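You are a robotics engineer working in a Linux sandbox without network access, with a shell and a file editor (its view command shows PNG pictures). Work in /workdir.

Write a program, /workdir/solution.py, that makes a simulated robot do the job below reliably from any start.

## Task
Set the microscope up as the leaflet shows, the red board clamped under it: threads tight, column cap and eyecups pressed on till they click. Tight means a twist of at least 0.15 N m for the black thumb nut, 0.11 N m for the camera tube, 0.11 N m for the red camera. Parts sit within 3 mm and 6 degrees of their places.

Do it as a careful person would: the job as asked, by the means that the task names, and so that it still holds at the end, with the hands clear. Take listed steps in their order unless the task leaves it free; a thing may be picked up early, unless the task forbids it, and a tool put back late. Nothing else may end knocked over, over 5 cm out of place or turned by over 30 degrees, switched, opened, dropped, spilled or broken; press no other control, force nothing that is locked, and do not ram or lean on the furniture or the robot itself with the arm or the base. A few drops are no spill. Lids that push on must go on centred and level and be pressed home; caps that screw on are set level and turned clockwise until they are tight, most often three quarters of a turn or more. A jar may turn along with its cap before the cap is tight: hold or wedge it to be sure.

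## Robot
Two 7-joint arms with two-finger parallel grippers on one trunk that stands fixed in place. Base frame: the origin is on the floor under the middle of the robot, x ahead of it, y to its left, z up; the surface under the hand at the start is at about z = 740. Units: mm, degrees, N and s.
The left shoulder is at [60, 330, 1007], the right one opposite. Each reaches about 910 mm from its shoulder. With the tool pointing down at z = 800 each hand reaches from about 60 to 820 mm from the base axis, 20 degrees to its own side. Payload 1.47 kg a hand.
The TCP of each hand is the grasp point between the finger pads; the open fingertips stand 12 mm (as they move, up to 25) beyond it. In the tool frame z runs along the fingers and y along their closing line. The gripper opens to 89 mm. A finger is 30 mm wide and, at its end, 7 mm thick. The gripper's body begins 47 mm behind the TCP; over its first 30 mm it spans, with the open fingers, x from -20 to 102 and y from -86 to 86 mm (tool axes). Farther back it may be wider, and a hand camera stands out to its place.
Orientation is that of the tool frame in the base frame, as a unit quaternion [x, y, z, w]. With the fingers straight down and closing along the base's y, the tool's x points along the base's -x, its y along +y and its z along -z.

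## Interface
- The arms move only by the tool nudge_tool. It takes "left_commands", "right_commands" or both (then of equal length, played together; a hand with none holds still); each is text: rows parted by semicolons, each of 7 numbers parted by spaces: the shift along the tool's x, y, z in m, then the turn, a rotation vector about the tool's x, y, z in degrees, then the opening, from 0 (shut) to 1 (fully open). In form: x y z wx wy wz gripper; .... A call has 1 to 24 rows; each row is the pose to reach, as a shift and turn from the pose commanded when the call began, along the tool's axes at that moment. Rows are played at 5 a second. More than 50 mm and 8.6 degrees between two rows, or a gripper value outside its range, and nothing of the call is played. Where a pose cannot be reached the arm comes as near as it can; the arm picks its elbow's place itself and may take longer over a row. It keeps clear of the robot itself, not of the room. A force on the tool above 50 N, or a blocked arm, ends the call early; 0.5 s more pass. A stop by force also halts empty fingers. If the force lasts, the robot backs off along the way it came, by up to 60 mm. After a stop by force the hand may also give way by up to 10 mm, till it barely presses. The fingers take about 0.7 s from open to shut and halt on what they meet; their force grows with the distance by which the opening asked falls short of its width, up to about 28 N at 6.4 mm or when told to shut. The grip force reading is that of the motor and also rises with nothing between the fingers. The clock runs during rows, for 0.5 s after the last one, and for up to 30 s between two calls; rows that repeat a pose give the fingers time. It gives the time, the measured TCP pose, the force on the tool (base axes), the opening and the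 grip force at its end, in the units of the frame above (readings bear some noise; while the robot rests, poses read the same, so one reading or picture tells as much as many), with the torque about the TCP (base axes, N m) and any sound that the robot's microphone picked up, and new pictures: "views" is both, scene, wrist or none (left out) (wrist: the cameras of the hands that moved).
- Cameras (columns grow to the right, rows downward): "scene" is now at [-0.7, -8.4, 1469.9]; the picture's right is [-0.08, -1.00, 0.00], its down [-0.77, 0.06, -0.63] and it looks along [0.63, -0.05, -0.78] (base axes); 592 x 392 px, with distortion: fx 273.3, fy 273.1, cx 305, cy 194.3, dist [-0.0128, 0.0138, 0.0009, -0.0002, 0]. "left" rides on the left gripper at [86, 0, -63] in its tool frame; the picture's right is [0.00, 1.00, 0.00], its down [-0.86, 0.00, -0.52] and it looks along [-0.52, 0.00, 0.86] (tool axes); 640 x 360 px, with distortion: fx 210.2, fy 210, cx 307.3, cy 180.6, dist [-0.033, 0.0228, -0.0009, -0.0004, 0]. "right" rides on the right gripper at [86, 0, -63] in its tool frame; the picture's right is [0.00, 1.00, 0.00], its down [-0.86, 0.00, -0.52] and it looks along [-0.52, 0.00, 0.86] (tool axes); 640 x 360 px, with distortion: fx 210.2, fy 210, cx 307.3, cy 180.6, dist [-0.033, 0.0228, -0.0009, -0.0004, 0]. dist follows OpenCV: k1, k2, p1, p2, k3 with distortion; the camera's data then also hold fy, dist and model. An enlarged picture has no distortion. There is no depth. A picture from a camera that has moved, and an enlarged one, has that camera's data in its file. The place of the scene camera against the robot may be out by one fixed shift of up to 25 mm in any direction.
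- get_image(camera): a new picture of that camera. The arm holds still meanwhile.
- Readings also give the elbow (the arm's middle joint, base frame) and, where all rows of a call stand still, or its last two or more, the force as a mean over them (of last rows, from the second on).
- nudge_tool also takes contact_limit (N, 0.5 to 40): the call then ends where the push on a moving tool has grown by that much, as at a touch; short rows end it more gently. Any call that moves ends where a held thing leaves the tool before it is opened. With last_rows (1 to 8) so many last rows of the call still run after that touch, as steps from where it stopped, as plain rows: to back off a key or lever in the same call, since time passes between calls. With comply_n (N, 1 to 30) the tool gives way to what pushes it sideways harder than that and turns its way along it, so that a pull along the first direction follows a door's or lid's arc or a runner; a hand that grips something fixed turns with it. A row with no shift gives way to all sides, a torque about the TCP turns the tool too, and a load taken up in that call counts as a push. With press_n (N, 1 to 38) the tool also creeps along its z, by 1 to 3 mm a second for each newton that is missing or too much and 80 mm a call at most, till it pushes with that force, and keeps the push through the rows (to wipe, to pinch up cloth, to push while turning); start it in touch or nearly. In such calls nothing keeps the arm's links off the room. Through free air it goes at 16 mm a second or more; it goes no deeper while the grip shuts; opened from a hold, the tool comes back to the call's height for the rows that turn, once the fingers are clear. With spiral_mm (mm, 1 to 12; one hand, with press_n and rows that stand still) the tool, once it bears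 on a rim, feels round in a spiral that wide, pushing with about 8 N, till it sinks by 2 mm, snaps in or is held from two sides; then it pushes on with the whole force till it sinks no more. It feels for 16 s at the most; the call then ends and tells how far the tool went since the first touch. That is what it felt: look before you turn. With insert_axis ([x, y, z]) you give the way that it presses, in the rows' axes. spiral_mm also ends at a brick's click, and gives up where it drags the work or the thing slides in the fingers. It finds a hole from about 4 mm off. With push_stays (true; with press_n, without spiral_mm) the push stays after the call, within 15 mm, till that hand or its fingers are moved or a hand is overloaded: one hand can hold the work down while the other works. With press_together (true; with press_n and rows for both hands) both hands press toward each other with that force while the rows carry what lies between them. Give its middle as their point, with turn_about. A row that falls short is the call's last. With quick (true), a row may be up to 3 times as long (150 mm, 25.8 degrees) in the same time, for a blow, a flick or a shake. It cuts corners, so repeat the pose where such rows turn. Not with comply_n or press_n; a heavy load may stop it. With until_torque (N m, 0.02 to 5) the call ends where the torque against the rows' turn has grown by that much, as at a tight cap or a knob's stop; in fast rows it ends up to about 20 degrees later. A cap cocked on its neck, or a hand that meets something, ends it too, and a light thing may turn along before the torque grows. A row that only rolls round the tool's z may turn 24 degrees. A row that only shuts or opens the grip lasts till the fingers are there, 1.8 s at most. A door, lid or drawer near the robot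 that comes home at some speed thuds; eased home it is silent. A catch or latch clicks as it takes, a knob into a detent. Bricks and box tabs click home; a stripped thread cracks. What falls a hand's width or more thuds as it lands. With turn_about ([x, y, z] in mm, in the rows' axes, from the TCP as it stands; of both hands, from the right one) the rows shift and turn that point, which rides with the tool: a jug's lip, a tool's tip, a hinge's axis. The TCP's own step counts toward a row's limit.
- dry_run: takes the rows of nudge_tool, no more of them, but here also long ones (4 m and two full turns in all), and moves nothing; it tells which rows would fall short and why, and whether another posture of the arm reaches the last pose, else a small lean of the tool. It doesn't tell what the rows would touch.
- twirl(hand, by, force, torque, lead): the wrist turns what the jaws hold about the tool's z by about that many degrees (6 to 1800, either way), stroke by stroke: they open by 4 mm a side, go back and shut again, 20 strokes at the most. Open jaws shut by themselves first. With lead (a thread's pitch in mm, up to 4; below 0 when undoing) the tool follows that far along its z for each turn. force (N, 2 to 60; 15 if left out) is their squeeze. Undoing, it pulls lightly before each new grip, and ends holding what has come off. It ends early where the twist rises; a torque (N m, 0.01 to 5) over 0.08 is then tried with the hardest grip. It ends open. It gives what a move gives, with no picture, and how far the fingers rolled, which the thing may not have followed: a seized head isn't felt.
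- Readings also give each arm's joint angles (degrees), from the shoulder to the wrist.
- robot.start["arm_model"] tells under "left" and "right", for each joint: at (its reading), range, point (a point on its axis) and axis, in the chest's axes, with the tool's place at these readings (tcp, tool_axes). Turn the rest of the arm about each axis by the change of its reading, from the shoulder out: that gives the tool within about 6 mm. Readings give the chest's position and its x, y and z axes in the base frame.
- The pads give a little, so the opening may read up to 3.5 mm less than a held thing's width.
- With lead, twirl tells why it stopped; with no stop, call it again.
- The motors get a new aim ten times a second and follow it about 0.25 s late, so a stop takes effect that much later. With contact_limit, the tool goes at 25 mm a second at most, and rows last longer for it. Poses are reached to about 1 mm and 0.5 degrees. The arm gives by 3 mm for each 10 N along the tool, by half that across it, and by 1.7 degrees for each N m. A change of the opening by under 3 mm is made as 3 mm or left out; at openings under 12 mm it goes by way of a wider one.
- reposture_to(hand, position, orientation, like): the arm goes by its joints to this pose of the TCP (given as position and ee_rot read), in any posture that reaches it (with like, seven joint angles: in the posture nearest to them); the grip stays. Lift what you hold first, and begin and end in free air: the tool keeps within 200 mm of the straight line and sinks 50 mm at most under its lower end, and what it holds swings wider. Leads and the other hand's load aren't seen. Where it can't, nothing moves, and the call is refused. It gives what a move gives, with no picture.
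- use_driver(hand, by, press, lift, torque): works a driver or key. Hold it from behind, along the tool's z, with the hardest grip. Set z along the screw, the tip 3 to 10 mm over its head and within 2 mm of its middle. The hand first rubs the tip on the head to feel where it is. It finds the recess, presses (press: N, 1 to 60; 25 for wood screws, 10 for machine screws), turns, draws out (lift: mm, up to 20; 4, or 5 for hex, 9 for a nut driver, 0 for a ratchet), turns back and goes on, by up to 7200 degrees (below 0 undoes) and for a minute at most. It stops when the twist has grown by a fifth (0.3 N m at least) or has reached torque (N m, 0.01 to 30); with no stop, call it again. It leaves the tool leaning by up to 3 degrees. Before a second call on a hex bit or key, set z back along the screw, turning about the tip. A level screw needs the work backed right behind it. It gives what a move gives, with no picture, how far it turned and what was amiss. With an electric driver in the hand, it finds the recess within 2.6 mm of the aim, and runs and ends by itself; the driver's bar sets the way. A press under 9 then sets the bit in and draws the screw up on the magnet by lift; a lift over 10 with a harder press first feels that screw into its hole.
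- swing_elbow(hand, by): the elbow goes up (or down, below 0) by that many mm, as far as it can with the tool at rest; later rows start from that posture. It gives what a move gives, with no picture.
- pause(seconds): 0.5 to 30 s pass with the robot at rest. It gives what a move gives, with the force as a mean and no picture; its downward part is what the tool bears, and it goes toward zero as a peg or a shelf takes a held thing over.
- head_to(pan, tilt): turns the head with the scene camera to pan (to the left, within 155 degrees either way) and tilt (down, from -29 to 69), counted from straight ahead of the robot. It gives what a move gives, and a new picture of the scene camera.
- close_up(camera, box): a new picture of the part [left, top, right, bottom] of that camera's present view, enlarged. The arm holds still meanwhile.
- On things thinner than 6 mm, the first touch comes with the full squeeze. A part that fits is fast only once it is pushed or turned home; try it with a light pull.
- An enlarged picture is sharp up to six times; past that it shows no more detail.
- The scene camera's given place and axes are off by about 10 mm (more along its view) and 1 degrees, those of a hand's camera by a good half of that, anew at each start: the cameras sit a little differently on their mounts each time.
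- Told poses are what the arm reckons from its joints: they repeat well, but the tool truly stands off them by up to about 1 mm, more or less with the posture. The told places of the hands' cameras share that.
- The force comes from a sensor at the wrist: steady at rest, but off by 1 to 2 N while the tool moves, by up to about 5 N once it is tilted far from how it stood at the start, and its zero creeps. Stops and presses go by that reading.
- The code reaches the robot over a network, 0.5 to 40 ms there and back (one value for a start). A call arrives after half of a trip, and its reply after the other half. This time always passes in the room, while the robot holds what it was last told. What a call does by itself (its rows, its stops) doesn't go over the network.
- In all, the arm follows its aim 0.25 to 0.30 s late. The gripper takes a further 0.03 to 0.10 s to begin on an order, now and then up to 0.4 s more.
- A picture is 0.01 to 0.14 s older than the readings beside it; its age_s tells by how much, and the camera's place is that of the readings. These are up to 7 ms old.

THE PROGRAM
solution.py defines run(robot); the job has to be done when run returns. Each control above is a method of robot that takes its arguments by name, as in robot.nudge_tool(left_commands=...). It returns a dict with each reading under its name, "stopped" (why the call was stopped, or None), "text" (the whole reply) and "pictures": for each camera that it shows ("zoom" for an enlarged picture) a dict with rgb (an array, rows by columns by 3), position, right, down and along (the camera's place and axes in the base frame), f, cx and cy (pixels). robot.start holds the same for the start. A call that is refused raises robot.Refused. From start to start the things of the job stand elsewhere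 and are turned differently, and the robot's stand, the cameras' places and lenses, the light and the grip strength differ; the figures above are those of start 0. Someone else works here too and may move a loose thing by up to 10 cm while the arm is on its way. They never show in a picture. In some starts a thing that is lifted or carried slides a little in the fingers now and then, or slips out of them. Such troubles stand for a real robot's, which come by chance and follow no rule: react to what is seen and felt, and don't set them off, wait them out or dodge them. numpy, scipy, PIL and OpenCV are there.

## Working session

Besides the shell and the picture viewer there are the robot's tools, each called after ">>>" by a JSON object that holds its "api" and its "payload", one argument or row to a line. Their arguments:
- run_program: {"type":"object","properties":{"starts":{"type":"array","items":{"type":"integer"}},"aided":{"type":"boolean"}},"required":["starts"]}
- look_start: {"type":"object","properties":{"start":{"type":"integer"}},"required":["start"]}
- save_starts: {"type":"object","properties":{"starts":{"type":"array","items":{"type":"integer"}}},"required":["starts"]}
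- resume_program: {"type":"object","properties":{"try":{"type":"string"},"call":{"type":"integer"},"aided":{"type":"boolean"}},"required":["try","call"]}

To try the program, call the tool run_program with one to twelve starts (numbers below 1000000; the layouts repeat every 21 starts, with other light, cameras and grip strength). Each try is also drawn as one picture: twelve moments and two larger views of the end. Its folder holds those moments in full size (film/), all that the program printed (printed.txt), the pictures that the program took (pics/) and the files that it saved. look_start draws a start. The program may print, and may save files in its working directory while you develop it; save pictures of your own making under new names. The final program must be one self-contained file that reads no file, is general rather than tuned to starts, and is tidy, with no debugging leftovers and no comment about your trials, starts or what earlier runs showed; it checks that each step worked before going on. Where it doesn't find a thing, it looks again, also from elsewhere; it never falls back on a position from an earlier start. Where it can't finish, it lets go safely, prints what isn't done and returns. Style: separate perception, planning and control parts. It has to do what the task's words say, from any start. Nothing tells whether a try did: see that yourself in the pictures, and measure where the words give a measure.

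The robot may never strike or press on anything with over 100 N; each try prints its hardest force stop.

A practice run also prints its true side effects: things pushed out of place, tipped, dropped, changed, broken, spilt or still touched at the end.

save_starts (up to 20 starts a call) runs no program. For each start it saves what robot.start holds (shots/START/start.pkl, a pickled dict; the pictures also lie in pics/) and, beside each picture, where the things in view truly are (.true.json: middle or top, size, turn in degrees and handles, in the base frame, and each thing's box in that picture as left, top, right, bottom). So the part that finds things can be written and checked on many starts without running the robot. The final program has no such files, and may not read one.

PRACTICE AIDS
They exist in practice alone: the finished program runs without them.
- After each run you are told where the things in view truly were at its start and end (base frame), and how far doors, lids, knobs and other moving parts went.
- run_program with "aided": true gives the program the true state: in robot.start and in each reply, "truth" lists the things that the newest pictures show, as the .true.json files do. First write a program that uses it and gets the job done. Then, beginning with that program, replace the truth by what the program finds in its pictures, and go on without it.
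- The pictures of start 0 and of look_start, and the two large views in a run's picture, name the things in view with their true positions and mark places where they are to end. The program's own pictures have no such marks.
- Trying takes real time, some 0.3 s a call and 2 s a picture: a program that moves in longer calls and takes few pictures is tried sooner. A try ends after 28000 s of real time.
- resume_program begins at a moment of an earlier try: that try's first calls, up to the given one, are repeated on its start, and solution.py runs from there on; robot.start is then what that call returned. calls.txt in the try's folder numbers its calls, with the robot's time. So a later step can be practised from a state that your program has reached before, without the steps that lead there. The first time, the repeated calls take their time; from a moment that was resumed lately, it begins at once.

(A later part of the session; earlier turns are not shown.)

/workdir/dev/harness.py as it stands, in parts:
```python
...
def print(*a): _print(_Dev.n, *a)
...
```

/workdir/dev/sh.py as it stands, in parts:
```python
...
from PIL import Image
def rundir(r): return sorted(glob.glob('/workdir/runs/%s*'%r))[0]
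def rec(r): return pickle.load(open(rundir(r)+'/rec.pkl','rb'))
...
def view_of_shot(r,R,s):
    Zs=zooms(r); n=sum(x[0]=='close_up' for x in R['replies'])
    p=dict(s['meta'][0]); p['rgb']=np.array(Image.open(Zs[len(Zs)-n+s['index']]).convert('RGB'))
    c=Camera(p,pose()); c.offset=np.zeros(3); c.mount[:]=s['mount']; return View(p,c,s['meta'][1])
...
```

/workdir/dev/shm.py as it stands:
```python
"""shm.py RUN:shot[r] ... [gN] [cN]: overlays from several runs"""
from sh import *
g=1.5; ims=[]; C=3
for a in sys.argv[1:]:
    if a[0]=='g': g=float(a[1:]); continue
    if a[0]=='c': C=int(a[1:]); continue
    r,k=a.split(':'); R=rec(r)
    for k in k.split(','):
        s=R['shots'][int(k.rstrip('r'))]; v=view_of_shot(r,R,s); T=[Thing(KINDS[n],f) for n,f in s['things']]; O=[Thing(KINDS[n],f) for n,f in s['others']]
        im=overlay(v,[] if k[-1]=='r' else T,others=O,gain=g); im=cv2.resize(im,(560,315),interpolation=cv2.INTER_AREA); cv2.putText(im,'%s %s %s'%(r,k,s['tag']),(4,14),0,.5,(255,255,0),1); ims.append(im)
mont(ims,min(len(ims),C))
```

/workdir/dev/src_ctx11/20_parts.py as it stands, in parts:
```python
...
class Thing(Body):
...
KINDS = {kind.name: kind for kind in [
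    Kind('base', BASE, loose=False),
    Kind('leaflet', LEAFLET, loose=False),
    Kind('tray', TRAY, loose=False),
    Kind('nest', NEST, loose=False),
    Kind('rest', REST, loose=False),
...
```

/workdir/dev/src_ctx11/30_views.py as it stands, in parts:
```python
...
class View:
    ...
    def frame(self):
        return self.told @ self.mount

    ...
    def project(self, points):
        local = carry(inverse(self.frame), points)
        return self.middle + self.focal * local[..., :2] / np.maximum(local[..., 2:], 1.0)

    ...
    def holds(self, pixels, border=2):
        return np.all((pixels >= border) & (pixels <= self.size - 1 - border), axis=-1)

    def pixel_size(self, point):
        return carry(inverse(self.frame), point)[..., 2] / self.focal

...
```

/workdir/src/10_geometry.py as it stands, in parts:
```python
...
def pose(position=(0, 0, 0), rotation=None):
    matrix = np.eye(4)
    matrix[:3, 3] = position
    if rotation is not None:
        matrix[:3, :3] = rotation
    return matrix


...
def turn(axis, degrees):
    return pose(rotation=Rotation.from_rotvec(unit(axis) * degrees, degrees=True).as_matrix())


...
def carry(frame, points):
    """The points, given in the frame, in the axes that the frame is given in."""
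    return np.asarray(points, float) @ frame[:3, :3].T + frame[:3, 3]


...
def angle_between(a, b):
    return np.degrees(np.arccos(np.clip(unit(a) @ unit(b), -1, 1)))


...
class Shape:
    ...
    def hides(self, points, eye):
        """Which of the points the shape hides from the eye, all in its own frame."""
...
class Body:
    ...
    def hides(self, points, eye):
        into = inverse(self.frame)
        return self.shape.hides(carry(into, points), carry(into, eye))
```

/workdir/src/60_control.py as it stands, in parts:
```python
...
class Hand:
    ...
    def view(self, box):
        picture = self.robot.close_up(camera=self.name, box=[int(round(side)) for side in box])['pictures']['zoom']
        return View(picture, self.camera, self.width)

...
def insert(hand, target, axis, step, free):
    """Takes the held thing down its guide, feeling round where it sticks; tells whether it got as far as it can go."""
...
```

View /tmp/m.png

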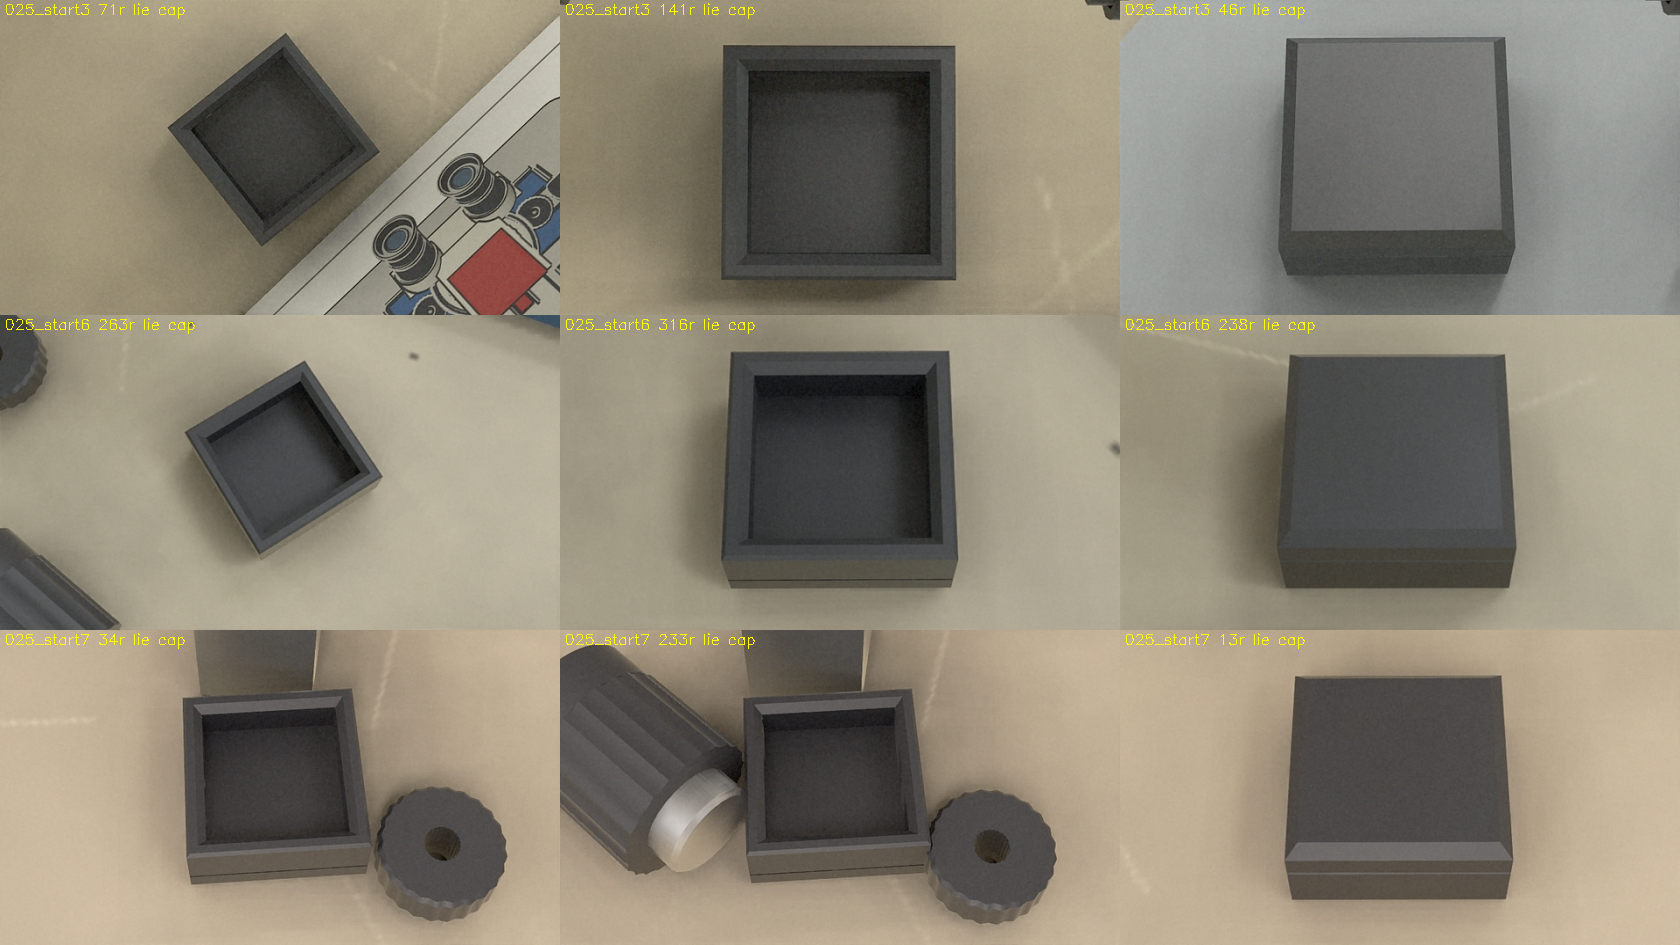

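```bash
cd /workdir/dev; cat ../src/40_search.py ../src/45_scene.py
```

```text
# =====================================================================================
# Perception: finding things by their paints
# =====================================================================================

# For each paint: its ranges of brightness, blueness and redness, measured from the table's colour.
PAINTS = {
    'table': ((-0.60, 0.60), (-0.10, 0.08), (-0.15, 0.15)),
    'dark': ((-9.00, -0.58), (-0.15, 0.60), (-0.25, 0.30)),
    'gloss': ((-9.00, -0.33), (0.20, 0.50), (-0.25, 0.30)),
    'pale': ((-0.65, 2.00), (0.06, 0.28), (-0.15, 0.20)),
    'metal': ((-0.80, 2.00), (-0.10, 0.40), (-0.15, 0.20)),
    'mirror': ((-0.80, 2.00), (-0.10, 0.40), (-0.15, 0.20)),
    'grey': ((-0.70, 0.30), (0.25, 0.45), (-0.10, 0.20)),
    'glass': ((-0.90, 0.30), (0.36, 0.90), (-0.10, 0.25)),
    'red': ((-1.60, 0.40), (-1.50, 0.10), (0.35, 9.00)),
    'blue': ((-1.60, 0.50), (0.70, 9.00), (-0.50, 0.50)),
    'print': ((-9.00, 1.00), (0.07, 0.30), (-0.15, 0.20))}
PAINT_BLUR = (0.2, 0.06, 0.1)


def tones(rgb, table_colour):
    red, green, blue = np.moveaxis(np.log(rgb / table_colour + 0.05), -1, 0)
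    brightness = (red + green + blue) / 3
    return np.array([brightness, blue - red - 0.1 * brightness.clip(min=-0.3), red + blue - 2 * green], np.float32)


def table_colour_of(views):
    """The commonest colour of the table's level in the middle of the robot's reach."""
    grid = np.array(list(product(range(430, 830, 10), range(-500, 500, 10), [TABLE])))
    colours = []
    for view in views:
        pixels = view.project(grid)
        columns, rows = pixels[view.holds(pixels)].astype(int).T
        colours.append(cv2.blur(view.rgb, (5, 5))[rows, columns])
    colours = np.vstack(colours).astype(float)
    warmth = np.log((colours[:, 0] + 5) / (colours[:, 2] + 5))
    bright = colours.mean(axis=1) > 0.75 * np.percentile(colours.mean(axis=1), 60)
    near = np.abs(warmth - np.percentile(warmth[bright], 75)) < 0.06
    return np.median(colours[bright & near], axis=0)


class Evidence:
    """How well each paint fits each pixel of a view, and how well what has been found explains it."""

    SHRINK = 2

    def __init__(self, view, outline=None):
        self.view = view
        small = cv2.resize(view.rgb, tuple(view.size // self.SHRINK), interpolation=cv2.INTER_AREA)
        self.tones = tones(cv2.GaussianBlur(small.astype(np.float32), (0, 0), 0.5), view.camera.table_colour)
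        self.tones[0] -= self.usual(0, self.match('table'), 40)
        self.fits = np.array([self.match(paint) for paint in PAINTS])
        self.explained, self.tray = np.maximum(self.backdrop('table'), 0.3), self.backdrop('grey')
        self.fit('metal')[:] *= 0.85 - 0.3 * self.explained
        self.fit('mirror')[:] *= 0.85
        self.fit('dark')[:] = np.maximum(self.fit('dark'), 0.9 * self.fit('gloss'))
        self.depth = np.full(self.explained.shape, np.inf, np.float32)
        self.depth[[0, -1]] = self.depth[:, [0, -1]] = 0
        if outline is not None:
            self.explained[~self.patch(outline)] = 1.0
        for body in view.cover:
            self.explain(body)

    def match(self, paint):
        return np.prod([np.clip(np.minimum(tone - low, high - tone) / blur + 0.5, 0, 1)
                        for tone, (low, high), blur in zip(self.tones, PAINTS[paint], PAINT_BLUR)], axis=0)

    def usual(self, index, weight, reach):
        """The weighted mean of one tone round each pixel."""
        def smooth(image):
            return cv2.blur(cv2.blur(image, (reach, reach)), (reach, reach))
        mean = np.sum(weight * self.tones[index]) / (weight.sum() + 100)
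        return (smooth(weight * self.tones[index]) + 0.02 * mean) / (smooth(weight) + 0.02)

    def backdrop(self, paint):
        """How much each pixel looks like the even surface of this paint round it, or like a shadow on it."""
        brighter, bluer = (self.tones[index] - self.usual(index, self.fit(paint), 30) for index in (0, 1))
        misfit = (brighter / np.where(brighter > 0, 0.25, 0.4)) ** 2 + (bluer / 0.08) ** 2
        return np.exp(-misfit ** 2) * self.fit(paint)

    def fit(self, paint):
        return self.fits[list(PAINTS).index(paint)]

    def patch(self, points):
        """The pixels inside the convex hull of the points."""
        mask = np.zeros(self.explained.shape, np.uint8)
        pixels = (self.view.project(points) + 0.5) / self.SHRINK - 0.5
        hull = cv2.convexHull(np.round(pixels.clip(-2e4, 2e4) * 4).astype(np.int32))
        return cv2.fillConvexPoly(mask, hull, 1, shift=2) > 0

    def explain(self, body):
        """Enters a body that has been found, so that nothing else is seen in it or behind it."""
        for solid in body.shape.solids:
            corners = carry(body.frame, solid.corners())
            depths = carry(inverse(self.view.frame), corners)[:, 2]
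            if depths.max() < 10:
                continue
            inside = self.patch(corners)
            around = cv2.dilate(inside.astype(np.uint8), np.ones((5, 5), np.uint8)) > 0
            fit = {'print': 1.0 - 0.4 * self.fit('dark'), 'grey': self.tray}.get(solid.paint, self.fit(solid.paint))
            self.explained[around] = np.maximum(self.explained, fit)[around]
            if not solid.bore or solid.high - solid.low > 2 * solid.bore:
                self.depth[inside] = np.minimum(self.depth[inside], depths.max())

    def gains(self, probe, frames):
        """Area (mm2) by which the probe at each frame explains more of the view, and its area in view."""
        gain, area = np.zeros((2, len(frames)))
        view, (height, width) = self.view, self.explained.shape
        into = inverse(view.frame)
        centres = frames[:, :3, :3] @ probe.centre + frames[:, :3, 3]
        depths = carry(into, centres)[:, 2]
        border = -0.7 * probe.radius * view.focal / np.maximum(depths, 1)[:, None]
        shown = np.flatnonzero(view.holds(view.project(centres), border) & (depths > 20))
        lens = np.array([[view.focal, 0, view.middle[0] + 0.5], [0, view.focal, view.middle[1] + 0.5], [0, 0, 1]])
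        lens[:2] /= self.SHRINK
        for chunk in np.array_split(shown, len(shown) * len(probe.paints) // 100000 + 1):
            column, row, depth = ((lens @ into[:3] @ frames[chunk]).astype(np.float32) @ probe.points).swapaxes(0, 1)
            depth = np.maximum(depth, 1)
            pixel = ((row / depth).clip(0, height - 1).astype(np.int32) * width
                     + (column / depth).clip(0, width - 1).astype(np.int32))
            sight = np.einsum('nij,ni->nj', frames[chunk, :3, :3], view.eye - centres[chunk])
            weight, front = probe.weights[(sight @ Probe.SIGHTS.T).argmax(axis=1)], self.depth.take(pixel)
            better = self.fits.take(pixel + probe.paints * (height * width)) - self.explained.take(pixel)
            gain[chunk] = np.sum(weight * better * (depth < front), axis=1)
            area[chunk] = np.sum(weight * (front > 0), axis=1)
        return gain, area


class Probe:
    """A sample of a shape's surface, with the area that each point shows toward each side."""

    SIGHTS = unit([(np.cos(2.4 * k) * np.sqrt(1 - z * z), np.sin(2.4 * k) * np.sqrt(1 - z * z), z)
                   for k, z in enumerate(np.linspace(-0.99, 0.99, 120))])

    def __init__(self, shape, count, only=None):
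        points, normals, paints = shape.skin
        names, totals = np.unique(paints[paints == only] if only else paints, return_counts=True)
        quotas = np.minimum(np.ceil(count * np.sqrt(totals) / np.sqrt(totals).sum()), totals).astype(int)
        chosen = np.concatenate([self.spread(np.flatnonzero(paints == name), points + 3 * normals, quota)
                                 for name, quota in zip(names, quotas)])
        points, normals = points[chosen], normals[chosen]
        areas = np.repeat(totals / quotas, quotas) * shape.spacing ** 2
        facing = (self.SIGHTS @ normals.T).clip(min=0)
        for sight, row in zip(self.SIGHTS, facing):
            row[row > 0] *= ~shape.hides((points + 0.5 * normals)[row > 0], shape.centre + 1e4 * sight)
        self.weights = (facing * areas).astype(np.float32)
        self.points = np.c_[points, np.ones(len(points))].T.astype(np.float32)
        self.paints = np.array([list(PAINTS).index(paint) for paint in paints[chosen]], np.int32)
        self.centre, self.radius = shape.centre, shape.radius

    @staticmethod
    def spread(indices, points, count):
        """Some of the indices whose points lie far apart."""
        chosen, distance = [], np.full(len(indices), np.inf)
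        for _ in range(count):
            chosen.append(indices[distance.argmax()])
            distance = np.minimum(distance, np.linalg.norm(points[indices] - points[chosen[-1]], axis=1))
        return chosen

    def score(self, frames, evidence):
        """For each frame: the area newly explained in a typical view, and its share of the area shown."""
        gain, area = np.sum([item.gains(self, frames) for item in evidence], axis=0)
        whole = self.weights.sum(axis=1).mean()
        share = gain / (area + 0.7 * whole)
        return share * whole, share


probe_of = lru_cache(maxsize=None)(Probe)


def climb(shape, frame, evidence, spread, settle=None, axes=np.eye(3), points=400):
    """The frame, searched round the given one within the spread, at which the shape explains most pixels."""
    probe, chance = probe_of(shape, points), np.random.default_rng(0)
    middle, scatter = np.zeros(6), np.diag(np.array(spread, float))
    evidence = [item for item in evidence if item.gains(probe, frame[None])[1][0] > 0]
    for _ in range(10):
        steps = chance.normal(size=(80, len(scatter))) @ scatter
        twists = middle + steps * (np.arange(80) > 0)[:, None]
        frames = np.tile(frame, (len(twists), 1, 1))
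        frames[:, :3, :3] = Rotation.from_rotvec(twists[:, 3:] @ axes.T, degrees=True).as_matrix() @ frame[:3, :3]
        centres = carry(frame, shape.centre) + twists[:, :3] @ axes.T
        frames[:, :3, 3] = centres - frames[:, :3, :3] @ shape.centre
        if settle:
            lowest = (frames[:, 2, :3] @ shape.hull.T).min(axis=1) + frames[:, 2, 3]
            frames[:, 2, 3] += lowest.clip(*settle) - lowest
        pixels = np.zeros(len(frames))
        for item in evidence:
            pixels += item.gains(probe, frames)[0] / item.view.pixel_size(centres) ** 2
        best = np.argsort(-pixels)[:12]
        scatter = np.vstack([0.5 * np.linalg.qr(scatter, mode='r'), (twists[best] - middle) / 4])
        middle = twists[best[:6]].mean(axis=0)
    return frames[best[0]]


def sweep(kind, rest, evidence, outline, others, count):
    """A few distinct places inside the outline at which a thing of this kind may lie in this attitude."""
    def scatter(yaws, spots):
        frames = np.array([turn(Z, yaw) @ rest for yaw in yaws]).repeat(len(spots), axis=0)
        frames[:, :3, 3] += np.tile(spots, (len(yaws), 1))
        return frames

    step = np.clip(kind.shape.radius / 7, 4, 14)
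    low, high = outline.min(axis=0), outline.max(axis=0)
    spots = np.array(list(product(*(np.arange(low[k], high[k], step) for k in (0, 1)), np.add(TABLE, kind.perches))))
    spots = spots[inside(outline, spots) > 5]
    for other in others:
        spots[other.distance(spots * (1, 1, 0) + (TABLE + DECK - 3) * Z) < 0, 2] = TABLE + DECK + 3
        spots = spots[other.distance(spots + 12 * Z) > 0]
    span = 360 / kind.symmetry if abs(rest[2, 2]) > 0.99 else 360
    yaws = np.arange(0, span, 12 if span > 15 else 15) if kind.loose else np.arange(-30, 31, 6)
    rough = probe_of(kind.shape, 40).score(scatter(yaws[::5], spots), evidence)[0]
    rough = np.where(rough == 0, -np.inf, rough).reshape(-1, len(spots)).max(axis=0)
    frames = scatter(yaws, spots[np.argsort(-rough)[:250]])
    scores = probe_of(kind.shape, 200).score(frames, evidence)[0]
    centres = frames[:, :3, :3] @ kind.shape.centre + frames[:, :3, 3]
    turns = np.array(kind.turns)[:, :3, :3]
    chosen = []
    while len(chosen) < count and scores.max() > -np.inf:
        best = scores.argmax()
        chosen.append(frames[best])
        alike = np.einsum('nij,kij->nk', frames[:, :3, :3], frames[best, :3, :3] @ turns).max(axis=1) > 2.4
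        scores[alike & (np.linalg.norm(centres - centres[best], axis=1) < 5 * step)] = -np.inf
    return chosen


@dataclass
class Guess:
    thing: Thing
    gain: float = 0.0
    share: float = 0.0
    support: float = 0.0
    poise: float = 1.0

    LIKELY, FAIR, SURE, CLEAR = 0.2, 0.28, 0.38, 0.5

    def weigh(self, evidence):
        (self.gain,), (self.share,) = probe_of(self.thing.shape, 400).score(self.thing.frame[None], evidence)
        return self

    def prop(self, others):
        """Discounts a guess that is out of balance, the more if it has nothing to lean on."""
        points = carry(self.thing.frame, probe_of(self.thing.shape, 200).points[:3].T)
        near = [other for other in others if np.linalg.norm(other.centre - points[0]) < other.shape.radius + 150]
        leans = any(other.distance(points).min() < 4 for other in near)
        self.poise = np.interp(self.thing.kind.unrest(self.thing.frame), (3, 8), (1, 0.9 if leans else 0.5))
        return self

    @property
    def odds(self):
        return self.poise * (1 - 0.2 * min(self.thing.kind.oddness(self.thing.frame) / 30, 1))

    @property
    def merit(self):
        return self.gain * max(self.support - 0.1, 0.01) * self.odds


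def views_of(body, evidence, most=4):
    """The views that show the body largest and nearest to their middle."""
    def worth(view):
        off = np.abs(view.project(body.centre) / view.size - 0.5).max()
        return (1.2 - off) / view.pixel_size(body.centre)
    views = [item.view for item in evidence if item.gains(probe_of(body.shape, 50), body.frame[None])[1][0] > 0]
    return sorted(views, key=worth, reverse=True)[:most]


def heed_mark(thing, evidence):
    """Turns the thing into that of its guises whose mark is where the views show it."""
    if thing.kind.mark:
        frames = np.array([thing.frame @ turn(Z, angle) for angle in range(0, 360, 360 // thing.kind.guises)])
        shares = probe_of(thing.shape, 40, thing.kind.mark).score(frames, evidence)[1]
        thing.frame = frames[shares.argmax() if shares.max() > shares[0] + 0.1 else 0]


def lookalikes(thing, eye):
    """Frames in which a small thing shows nearly the same outline: end for end, and mirrored in the line of sight."""
    middle, axis, sight = pose(thing.shape.centre), thing.frame[:3, 2], unit(eye - thing.centre)
    mirrored = 2 * (axis @ sight) * sight - axis
    ways = (-axis, mirrored, -mirrored) if thing.shape.radius < 30 and not thing.kind.reversible else ()
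    return [aligned(thing.frame @ middle, way) @ inverse(middle) for way in ways
            if thing.kind.symmetry == Kind.ROUND or way[2] > axis[2] - 0.5]


def variants(kind, frame, evidence, tipped):
    """Guesses near the frame that suit the paints: with its tilt, a little off it and, if asked, far off it."""
< truncated lines 285-287 >
...      return [Guess(Thing(kind, climb(kind.shape, frame, evidence, (9, 9, 0, 0, 0, 4), (level, level))))]
    middle, lowest = pose(carry(frame, kind.shape.centre)), carry(frame, kind.shape.hull)[:, 2].min()
    starts = [(frame, 0), (frame, 14)]
    starts += [(middle @ turn(turn(Z, side)[:3, 0], 35) @ inverse(middle) @ frame, 10) for side in range(0, 360, 60) if tipped]
    return [Guess(Thing(kind, climb(kind.shape, start, evidence, (3, 3, 3, tilt, tilt, 7), (TABLE, max(TABLE + 15, lowest + 12)))))
            for start, tilt in starts]


def best_of(guesses, evidence, others):
    """Fits the edges of each guess, and gives the one that suits the views best."""
    for guess in guesses:
        thing = guess.thing
        slack = (3, 3, 2, 4, 4, 8) if thing.kind.loose else (8, 8, 0.5, 0.1, 0.1, 4)
        sightings = [(thing, view) for view in views_of(thing, evidence)]
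        guess.support = fit_edges(sightings, [FreeBody([thing], slack)], others, COARSE_TO_FINE[thing.kind.loose:])
        thing.frame = thing.kind.righted(thing.frame)
        guess.weigh(evidence).prop(others)
    return max(guesses, key=lambda guess: guess.merit)


def best_guess(kind, evidence, outline, others, thorough):
    """The place that suits a thing of this kind best, by its paints and then by its edges."""
    guesses = [Guess(Thing(kind, pose()))]
    for rest in kind.rests:
        usual = kind.oddness(rest) < 5
        if usual or thorough:
            frames = sweep(kind, rest, evidence, outline, others, (4, 10)[thorough] if usual else 1)
            for rank, frame in enumerate(frames):
                guesses += variants(kind, frame, evidence, thorough and usual and rank < 2)
    guesses.sort(key=lambda guess: -guess.weigh(evidence).gain * guess.odds)
    least = guesses[0].gain * (0 if thorough else 0.5)
    return best_of([guess for guess in guesses[:30 if thorough else 6] if guess.gain >= least], evidence, others)


def find_things(kinds, evidence, outline, known=()):
    """Finds one thing for each of the kinds where it can, those that explain most first."""
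    wanted, found, guesses, doubtful = list(kinds), [], {}, set()
    hopes = dict.fromkeys(wanted, np.inf)
    while wanted:
        kind = max(wanted, key=lambda kind: guesses[kind].merit if kind in guesses else 0.6 * hopes[kind])
        guess = guesses.pop(kind, None)
        if guess and guess.support < Guess.SURE and kind.loose and kind not in doubtful:
            doubtful.add(kind)
        elif guess:
            wanted.remove(kind)
            if guess.share > 0.02 and guess.support > Guess.LIKELY:
                found.append(guess)
                heed_mark(guess.thing, evidence)
                for item in evidence:
                    item.explain(guess.thing)
                guesses = {kind: other for kind, other in guesses.items()
                           if other.weigh(evidence).gain >= hopes[kind] - 0.25 * abs(hopes[kind])}
        else:
            others = [*known, *(item.thing for item in found)]
            guesses[kind] = best_guess(kind, evidence, outline, others, kind in doubtful)
            hopes[kind] = guesses[kind].gain
    return found


def table_outline(evidence):
    """Points all round the part of the table that the views show."""
    xs, ys = np.arange(250, 1200, 5.0), np.arange(-1000, 1000, 5.0)
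    grid = np.stack(np.broadcast_arrays(xs[:, None], ys, TABLE), axis=-1)
    seen = np.zeros(grid.shape[:2], np.uint8)
    for item in evidence:
        pixels = (item.view.project(grid) / item.SHRINK).astype(np.float32)
        seen |= cv2.remap(item.fit('table'), pixels, None, cv2.INTER_NEAREST) > 0.8
    seen = cv2.morphologyEx(seen, cv2.MORPH_OPEN, np.ones((5, 5), np.uint8))
    _, labels = cv2.connectedComponents(cv2.morphologyEx(seen, cv2.MORPH_CLOSE, np.ones((3, 3), np.uint8)))
    top = grid[labels == np.bincount(labels[seen > 0]).argmax()]
    return top[ConvexHull(top[:, :2]).vertices]


def calibrate_mount(views):
    """Sets the mount of the views so that the fingers appear where they are; gives the share of edges that agree."""
    mount, told, fingers = views[0].mount, views[0].told, views[0].cover[0]
    views = [view.uncovered() for view in views]
    shifts = np.array(list(product(np.arange(-13, 13.5), np.arange(-13, 13.5), np.arange(-20, 21, 1.5))), np.float32)
    mount[:], contrast = pose(), np.zeros(len(shifts))
    for view in views:
        dark = cv2.GaussianBlur(Evidence(view).fit('dark'), (0, 0), 1.5)
        _, points, _, outward, _ = visible_edges(fingers, view)
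        points, outward = carry(fingers.frame, points), outward @ fingers.frame[:3, :3].T
        free = ~fingers.hides(view.eye + 3 * (points + 0.6 * outward - view.eye), view.eye)
        for side in SIDES:
            local = carry(inverse(told), (points - 0.8 * side * outward)[free]).astype(np.float32) - shifts[:, None]
            pixels = (view.middle + view.focal * local[..., :2] / local[..., 2:]) / Evidence.SHRINK
            contrast += side * cv2.remap(dark, pixels.astype(np.float32), None, cv2.INTER_LINEAR,
                                         borderMode=cv2.BORDER_REPLICATE).sum(axis=1)
    tries = []
    for depth, first in product((0, -1.5, 1.5, -3, 3), (0, 1)):
        level = np.flatnonzero(shifts[:, 2] == np.clip(shifts[contrast.argmax(), 2] + depth, -20, 19))
        mount[:] = pose(shifts[level[contrast[level].argmax()]])
        stages = ((2.0, 0.8), (1.2, 0.4), (0.8, 0.2), (0.6, 0.1))[first:]
        tries.append((fit_edges([(fingers, view) for view in views], [FreeMount(mount)], (), stages), mount.copy()))
    support, mount[:] = max(tries, key=lambda item: item[0])
    return support


# =====================================================================================
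# Perception: what is known of the table, kept up to date by close looks
# =====================================================================================

FIXTURES = [kind for kind in KINDS.values() if not kind.loose]


class Scene:
    def __init__(self):
        self.things, self.placed, self.sighted, self.outline = [], {}, set(), None

    def others(self, *things):
        return [thing for thing in self.things if thing not in things]

    def loose(self, kind):
        return [thing for thing in self.things if thing.kind is kind and thing not in self.placed.values()]

    def evidence(self, views, explained):
        evidence = [Evidence(view, self.outline) for view in views]
        for item, body in product(evidence, explained):
            item.explain(body)
        return evidence

    def find_fixtures(self, views, finger_views):
        """Finds the table and what stands fixed on it, and with their help how the cameras sit."""
        cameras = {view.camera for view in views}
        for camera in cameras:
            camera.table_colour = table_colour_of([view for view in views if view.camera is camera])
            calibrate_mount([view for view in finger_views if view.camera is camera])
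        self.outline = table_outline(self.evidence(views, ()))
        evidence = self.evidence(views, ())
        self.things = [guess.thing for guess in find_things(FIXTURES, evidence, self.outline)]
        for leaflet in self.loose(KINDS['leaflet']):
            slid = [Guess(Thing(leaflet.kind, leaflet.frame @ shift(y=slide))) for slide in range(-96, 97, 12)]
            leaflet.frame = best_of(slid, self.evidence(views, self.others(leaflet)), self.others(leaflet)).thing.frame
        self.placed = {thing.kind.name: thing for thing in self.things if thing.kind.name == 'base'}
        flat = [thing for thing in self.things if thing.kind.name != 'leaflet']
        sightings = [(thing, view) for thing in flat for view in views_of(thing, evidence, len(views))]
        sightings += [(view.cover[0], view.uncovered()) for view in finger_views]
        unknowns = [FreeMount(camera.mount) for camera in cameras]
        unknowns += [FreeBody([thing], (8, 8, 0.5, 0.1, 0.1, 3)) for thing in flat]
        fit_edges(sightings, unknowns, stages=COARSE_TO_FINE + COARSE_TO_FINE[-1:])

    def find_loose(self, kinds, views):
        """Keeps the loose things that are still where they were and seeks the rest; tells whether all are sure."""
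        fixed = [thing for thing in self.things if not thing.kind.loose or thing in self.placed.values()]
        evidence, missing, kept, unsure = self.evidence(views, fixed), list(kinds), [], []
        for thing in self.others(*fixed):
            guess = best_of([Guess(Thing(thing.kind, thing.frame))], evidence, self.others(thing))
            still = thing.kind.apart(thing.frame, guess.thing.frame)[0] < 4
            if still and guess.support * guess.poise > Guess.SURE and guess.share > 0.1 and thing.kind in missing:
                kept.append(thing)
                missing.remove(thing.kind)
            else:
                unsure.append(replace(guess, thing=thing))
        for item, thing in product(evidence, kept):
            item.explain(thing)
        found = find_things(missing, evidence, self.outline, fixed + kept)
        for guess in found:
            self.settle(guess.thing, guess.thing.centre + Z)
        elsewhere = [old for old in unsure if all(
            new.thing.kind is not old.thing.kind or old.thing.kind.apart(old.thing.frame, new.thing.frame)[0] > 12
            for new in found)]
        ranked = [(guess.support, guess.thing) for guess in found]
        ranked += [(max(old.support * old.poise, Guess.SURE * (old.thing in self.sighted)), old.thing) for old in elsewhere]
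        doubts = 0
        for support, thing in sorted(ranked, key=lambda item: -item[0]):
            if thing.kind in missing:
                missing.remove(thing.kind)
                kept.append(thing)
                doubts += support < Guess.SURE
        self.things = fixed + kept
        return not missing and not doubts

    def settle(self, thing, eye):
        """Takes a thing that is seen nearly in a stable attitude, or nearly on a top, to be so; gives its slack."""
        slack = np.array([1.5, 1.5, 1.5, 2, 2, 2.0])
        if thing.kind.unrest(thing.frame) < 3:
            thing.frame, slack[3:5] = thing.kind.levelled(thing.frame), 0.01
        corners = carry(thing.frame, thing.shape.hull)
        foot = corners[corners[:, 2] < corners[:, 2].min() + 0.3].mean(axis=0)
        fixtures = [other for other in self.things if not other.kind.loose]
        tops = [top for top in TOPS if all(other.distance([[*foot[:2], top + 4]])[0] > -1.5 for other in fixtures)]
        rise = min((top - corners[:, 2].min() for top in tops), key=abs, default=np.inf)
        if -3.5 < rise < 6:
            sight = unit(eye - thing.centre)
            thing.frame, slack[2] = moved(thing.frame, sight * rise / max(sight[2], 0.5)), 0.05
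        return slack

    def refit(self, thing, views):
        """Fits a lying thing to close views; tells whether it is there."""
        def scouted(frame, spread):
            trial = Thing(kind, frame)
            return Guess(trial, support=scout_edges([trial], views, np.array(spread), others)).weigh(evidence).prop(others)

        def worth(guess):
            return guess.support * guess.poise

        def credit(guess):
            return max(guess.support - 0.15, 0) * guess.poise * len(visible_edges(guess.thing, views[-1], others)[0])

        kind, others = thing.kind, self.others(thing)
        evidence = self.evidence(views, others)
        frames = [thing.frame, kind.levelled(thing.frame)][:1 + (kind.unrest(thing.frame) > 1.5)]
        guess = max((scouted(frame, (2.5, 2.5, 1.5, 1.5, 1.5, 3)) for frame in frames), key=worth)
        if worth(guess) < Guess.CLEAR:
            rivals = variants(kind, thing.frame, evidence, True)
            best_of(rivals, evidence, others)
            guess = max([guess, *(rival for rival in rivals if worth(rival) > 1.15 * worth(guess))], key=worth)
        if thing not in self.sighted or worth(guess) < Guess.CLEAR:
            rivals = [scouted(frame, (2.5, 2.5, 2.5, 6, 6, 3)) for frame in lookalikes(guess.thing, views[-1].eye)]
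            guess = max([guess, *(rival for rival in rivals if credit(rival) > 1.1 * credit(guess))], key=credit)
        if guess.support < (Guess.FAIR if guess.share > 0.02 else Guess.CLEAR):
            return False
        thing.frame = kind.righted(guess.thing.frame)
        heed_mark(thing, evidence)
        scout_edges([thing], views[-1:], self.settle(thing, views[-1].eye), others)
        self.sighted.add(thing)
        return True

    def refit_held(self, thing, view):
        """Fits a thing between the pads, where it can only have turned or slid, far only downward; tells if it is seen."""
        tool, others, expected, best = view.tool, self.others(thing), thing.frame, 0.0
        down = unit(tool[:3, 1] * tool[2, 1] - Z)
        stages = [(1, 0), (2.5, 0), (1, 2), *((2, slide) for slide in range(8, 29, 5))]
        for scale, slide in stages[:2 if thing.kind.soft else None]:
            trial = Thing(thing.kind, moved(expected, slide * down))
            if slide == 2:
                evidence = self.evidence([view], others)
                trial.frame = climb(trial.shape, trial.frame, evidence, (4, 0, 4, 0, 8, 0), axes=tool[:3, :3])
            spread = np.array([2 * scale, 0.3, scale, 0.3, 2 * scale, 0.3])
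            support = scout_edges([trial], [view], spread, others, tool)
            if support > max(1.25 * best, Guess.CLEAR if slide else Guess.LIKELY):
                best, thing.frame = support, trial.frame
            if best > Guess.CLEAR:
                break
        return best > 0

    def refit_stand(self, views):
        """Fits what has been set up so far, as a whole; tells whether it is there."""
        stand = list(self.placed.values())
        base = stand[0].frame
        upright = shift(*base[:2, 3], TABLE) @ turn(Z, heading(base[:3, 0])) @ inverse(base)
        expected, best = [upright @ thing.frame for thing in stand], 0.0
        for scale in (1, 3, 8):
            trials = [Thing(thing.kind, frame) for thing, frame in zip(stand, expected)]
            spread = np.array([2 * scale, 2 * scale, 0.1, 0.02, 0.02, 0.7 * scale])
            support = scout_edges(trials, views, spread, self.others(*stand))
            if support > max(1.2 * best, Guess.LIKELY):
                best = support
                for thing, trial in zip(stand, trials):
                    thing.frame = trial.frame
            if best > Guess.SURE:
                break
        return best > 0

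    def refit_placed(self, things, views, play):
        """Fits a thing on the microscope, with those that it bears, within its play (mm; across, along its z)."""
        spread = np.array([play[0], play[0], play[1], 1.2 * play[0], 1.2 * play[0], 1.5 * play[0]])
        return scout_edges(things, views, spread, self.others(*things), things[0].frame @ pose(things[0].shape.centre))
```

```bash
cd /workdir/dev; sed -n 1,135p ../src/30_views.py
```

```text
# =====================================================================================
# Perception: pictures, and the fit of a shape's edges to them
# =====================================================================================

class Camera:
    """A hand's camera. Its offset (base axes) and its mount correct the place that it is told to have."""

    SIZE = np.array([640, 360])

    def __init__(self, picture, tool):
        self.focal, self.middle = picture['f'], np.array([picture['cx'], picture['cy']])
        self.offset = (tool @ HAND_CAMERA)[:3, 3] - picture['position']
        self.mount, self.table_colour = pose(), None

    def box_round(self, points):
        """The part of its picture that shows these points of the tool's frame."""
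        local = carry(inverse(HAND_CAMERA @ self.mount), points)
        pixels = (self.middle + self.focal * local[:, :2] / np.maximum(local[:, 2:], 20)).clip(0, self.SIZE)
        half = np.clip((np.ptp(pixels, axis=0) / self.SIZE).max(), 1 / 6, 0.9) * self.SIZE / 2
        middle = ((pixels.min(axis=0) + pixels.max(axis=0)) / 2).clip(half, self.SIZE - half)
        return [*(middle - half), *(middle + half)]


@lru_cache(maxsize=50)
def fingers_at(width):
    return Shape(finger_solids(width), 2.0)


class View:
    """An enlarged picture from a hand whose fingers, at this opening, cover a part of it."""

    def __init__(self, picture, camera, width):
        self.rgb, self.camera, self.mount = picture['rgb'], camera, camera.mount
        self.focal, self.middle = picture['f'], np.array([picture['cx'], picture['cy']])
        axes = np.array([picture['right'], picture['down'], picture['along']], float).T
        self.told = pose(picture['position'] + camera.offset, Rotation.from_matrix(axes).as_matrix())
        self.tool = self.told @ inverse(HAND_CAMERA)
        self.size, self.cover = np.array(self.rgb.shape[1::-1]), [Body(fingers_at(width), self.tool)]

    def uncovered(self):
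        view = copy(self)
        view.cover = []
        return view

    @property
    def frame(self):
        return self.told @ self.mount

    @property
    def eye(self):
        return self.frame[:3, 3]

    def project(self, points):
        local = carry(inverse(self.frame), points)
        return self.middle + self.focal * local[..., :2] / np.maximum(local[..., 2:], 1.0)

    def rays(self, pixels):
        local = np.c_[(pixels - self.middle) / self.focal, np.ones(len(pixels))]
        return local @ self.frame[:3, :3].T

    def holds(self, pixels, border=2):
        return np.all((pixels >= border) & (pixels <= self.size - 1 - border), axis=-1)

    def pixel_size(self, point):
        return carry(inverse(self.frame), point)[..., 2] / self.focal

    @cached_property
    def slopes(self):
        tone = cv2.GaussianBlur(np.sqrt(self.rgb.astype(np.float32) + 6), (0, 0), 0.9)
        red, green, blue = cv2.split(tone)
        tone = cv2.merge([(red + green + blue) / 3, 0.8 * (red - blue), 0.8 * (red - green)])
        return [cv2.Sobel(tone, cv2.CV_32F, dx, 1 - dx, scale=1 / 8) for dx in (1, 0)]

    def steps_across(self, pixels, normals, reach):
        """Offset and strength of the colour step at each pixel along each normal, and the rise in brightness."""
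        offsets = np.arange(-reach - 1, reach + 2, dtype=np.float32)
        tangents = normals[:, ::-1] * (-1, 1)
        slopes = [0, 0]
        for side, axis in product((-1.5, 0, 1.5), (0, 1)):
            at = ((pixels + side * tangents)[:, None] + offsets[:, None] * normals[:, None]).astype(np.float32)
            slopes[axis] += cv2.remap(self.slopes[axis], at, None, cv2.INTER_LINEAR) / 3
        rise, along = (slopes[0] * d[:, :1, None] + slopes[1] * d[:, 1:, None] for d in (normals, tangents))
        across, along = np.linalg.norm(rise, axis=2), np.linalg.norm(along, axis=2)
        before, here, after = across[:, :-2], across[:, 1:-1], across[:, 2:]
        strength = np.where((here >= before) & (here > after), here - 1.5 * along[:, 1:-1], 0).clip(min=0)
        exact = offsets[1:-1] + 0.5 * (before - after) / np.minimum(before - 2 * here + after, -1e-6)
        return exact, strength, rise[:, 1:-1, 0]


def visible_edges(body, view, others=()):
    """Indices, places, tangents and outward normals of the edge points in view, and which are contours."""
    rows = body.shape.edges
    point, first, second, radius = rows[:, :3], rows[:, 3:6], rows[:, 6:9], rows[:, 9]
    sight = unit(carry(inverse(body.frame), view.eye) - point)
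    facing = np.array([np.sum(first * sight, axis=1), np.sum(second * sight, axis=1)])
    contour = facing[0] * facing[1] < 0
    crease = (facing.min(axis=0) > 0.15) & (radius < 1.6)
    mix = np.where(contour, np.abs(facing[::-1]), 1.0)
    out = unit(first * mix[0][:, None] + second * mix[1][:, None])
    tangent = np.cross(first, second)
    local = point + radius[:, None] * out
    keep = np.flatnonzero((contour | crease) & (np.abs(np.sum(tangent * sight, axis=1)) < 0.93))
    keep = keep[view.holds(view.project(carry(body.frame, local[keep])), 4)]
    clear = local + 0.5 * out
    keep = keep[body.shape.distance(clear[keep]) > 0.02]
    for other in (body, *others, *view.cover):
        keep = keep[~other.hides(carry(body.frame, clear[keep]), view.eye)]
    return keep, local[keep], tangent[keep], out[keep], contour[keep]


class EdgeMatch:
    """The colour steps of one view that lie near a body's visible edges."""

    FAINT, CLEAR = 0.035, 0.25

    def __init__(self, body, view, reach, others=()):
        self.body, self.view = body, view
        self.index, self.local, tangents, outward, self.contour = visible_edges(body, view, others)
        self.scale = view.pixel_size(body.centre)
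        if not len(self.local):
            return
        self.pixels, along, out = (view.project(carry(body.frame, self.local + 0.2 * way))
                                   for way in (0, tangents, outward))
        self.normals = unit(along - self.pixels)[:, ::-1] * (1, -1)
        self.normals[np.sum(self.normals * (out - self.pixels), axis=1) < 0] *= -1
        offsets, strength, rise = view.steps_across(self.pixels, self.normals, int(np.clip(reach / self.scale, 3, 60)))
        dark = body.shape.edges[self.index, 10:] > 0
        strength[dark & np.where(self.contour[:, None], rise < -0.15, np.abs(rise) > 0.6)] = 0
        best = np.argsort(-strength, axis=1)[:, :5]
        self.offsets, strength = (np.take_along_axis(a, best, 1) for a in (offsets, strength))
        self.trust = np.clip((strength - self.FAINT) / (self.CLEAR - self.FAINT), 0, 1) ** 0.5

    def misfit(self, tolerance):
```

```bash
cd /workdir/dev; export OMP_NUM_THREADS=1 OPENBLAS_NUM_THREADS=1; cat > /tmp/a2.py <<'E'
import sys; sys.path.insert(0,'/workdir/dev'); from sh import *
def unevenness(thing, view, others, reach=13.5):
    up = thing.frame if thing.frame[2,2]>0 else thing.frame@pose(thing.shape.centre)@turn(X,180)@pose(-thing.shape.centre)
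    grid = np.array(list(product(np.arange(-reach, reach+.1, 0.5), repeat=2)))
    points = carry(up, np.c_[grid, np.full(len(grid), 16)])
    pixels = view.project(points)
    seen = view.holds(pixels) & ~np.any([o.hides(points+Z, view.eye) for o in (*others,*view.cover)], axis=0)
    if seen.mean()<0.5: return -1,seen.mean(),0
    grey = cv2.GaussianBlur(view.rgb.mean(axis=2), (0,0), 0.3/view.pixel_size(thing.centre))
    tone = np.log(grey[tuple(pixels[seen].astype(int).T[::-1])]+3)
    plane = np.c_[grid, np.ones(len(grid))][seen]
    rest = tone - plane@np.linalg.lstsq(plane,tone,rcond=None)[0]
    return np.ptp(np.percentile(rest,(8,92))), seen.mean(), np.exp(tone.mean())
import re
out=[]
for d in sorted(glob.glob('/workdir/runs/02[2-5]_start*')):
    r=d.split('/')[-1]
    try: R=pickle.load(open(d+'/rec.pkl','rb'))
    except Exception as e: continue
    import sh; sh.rundir=lambda r:'/workdir/runs/'+r
    for k,s in enumerate(R['shots']):
        if s['tag']=='lie cap':
            T=Thing(KINDS['cap'],s['things'][0][1]); O=[Thing(KINDS[n],f) for n,f in s['others']]
            if abs(T.frame[2,2])<0.85: continue
            try: v=view_of_shot(r,R,s)
            except Exception as e: continue
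            u=unevenness(T,v,O); out.append((u[0],r,k,round(u[1],2),round(u[2]),round(angle_between(T.frame[:3,2],Z))))
out.sort()
print(len(out)); print(np.round([o[0] for o in out],2).tolist())
for o in out[-22:]: print('%.2f'%o[0],*o[1:])
E
python3 /tmp/a2.py
```

```text
71
[-1.0, 0.02, 0.02, 0.03, 0.03, 0.03, 0.03, 0.03, 0.03, 0.03, 0.03, 0.03, 0.03, 0.03, 0.03, 0.03, 0.03, 0.03, 0.04, 0.04, 0.04, 0.04, 0.04, 0.04, 0.04, 0.04, 0.04, 0.05, 0.05, 0.05, 0.05, 0.05, 0.06, 0.06, 0.06, 0.06, 0.06, 0.06, 0.06, 0.07, 0.07, 0.07, 0.07, 0.08, 0.08, 0.08, 0.08, 0.09, 0.12, 0.13, 0.13, 0.13, 0.14, 0.19, 0.23, 0.27, 0.51, 0.6, 0.8, 0.84, 0.93, 0.94, 1.0, 1.03, 1.17, 1.3, 1.31, 1.61, 1.66, 1.71, 1.77]
0.13 025_start0 272 1.0 63 0
0.13 024_start2 84 1.0 70 5
0.13 024_start4 115 1.0 50 0
0.14 024_start1 141 1.0 73 0
0.19 024_start12 91 1.0 59 14
0.23 025_start14 55 1.0 50 0
0.27 024_start2 85 1.0 66 5
0.51 025_start3 71 1.0 28 0
0.60 025_start3 140 1.0 33 0
0.80 025_start3 141 1.0 28 0
0.84 025_start7 162 1.0 28 180
0.93 025_start6 315 1.0 27 0
0.94 025_start7 233 1.0 27 0
1.00 025_start6 316 1.0 24 0
1.03 025_start6 263 1.0 30 0
1.17 025_start7 34 1.0 29 3
1.30 025_start11 256 1.0 28 12
1.31 025_start11 34 1.0 31 8
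1.61 025_start3 166 1.0 29 0
1.66 025_start10 95 1.0 25 0
1.71 025_start6 387 1.0 16 0
1.77 025_start1 165 1.0 41 0
```

```bash
cd /workdir/dev; export OMP_NUM_THREADS=1; sed -i "s#def rundir(r): return sorted#def rundir(r): return '/workdir/runs/'+r if glob.glob('/workdir/runs/'+r) else sorted#" sh.py; python3 shm.py 025_start3:166 025_start10:95 025_start1:165 024_start2:85 025_start14:55 024_start12:91 g3 c3
```

```text
(no output)
```

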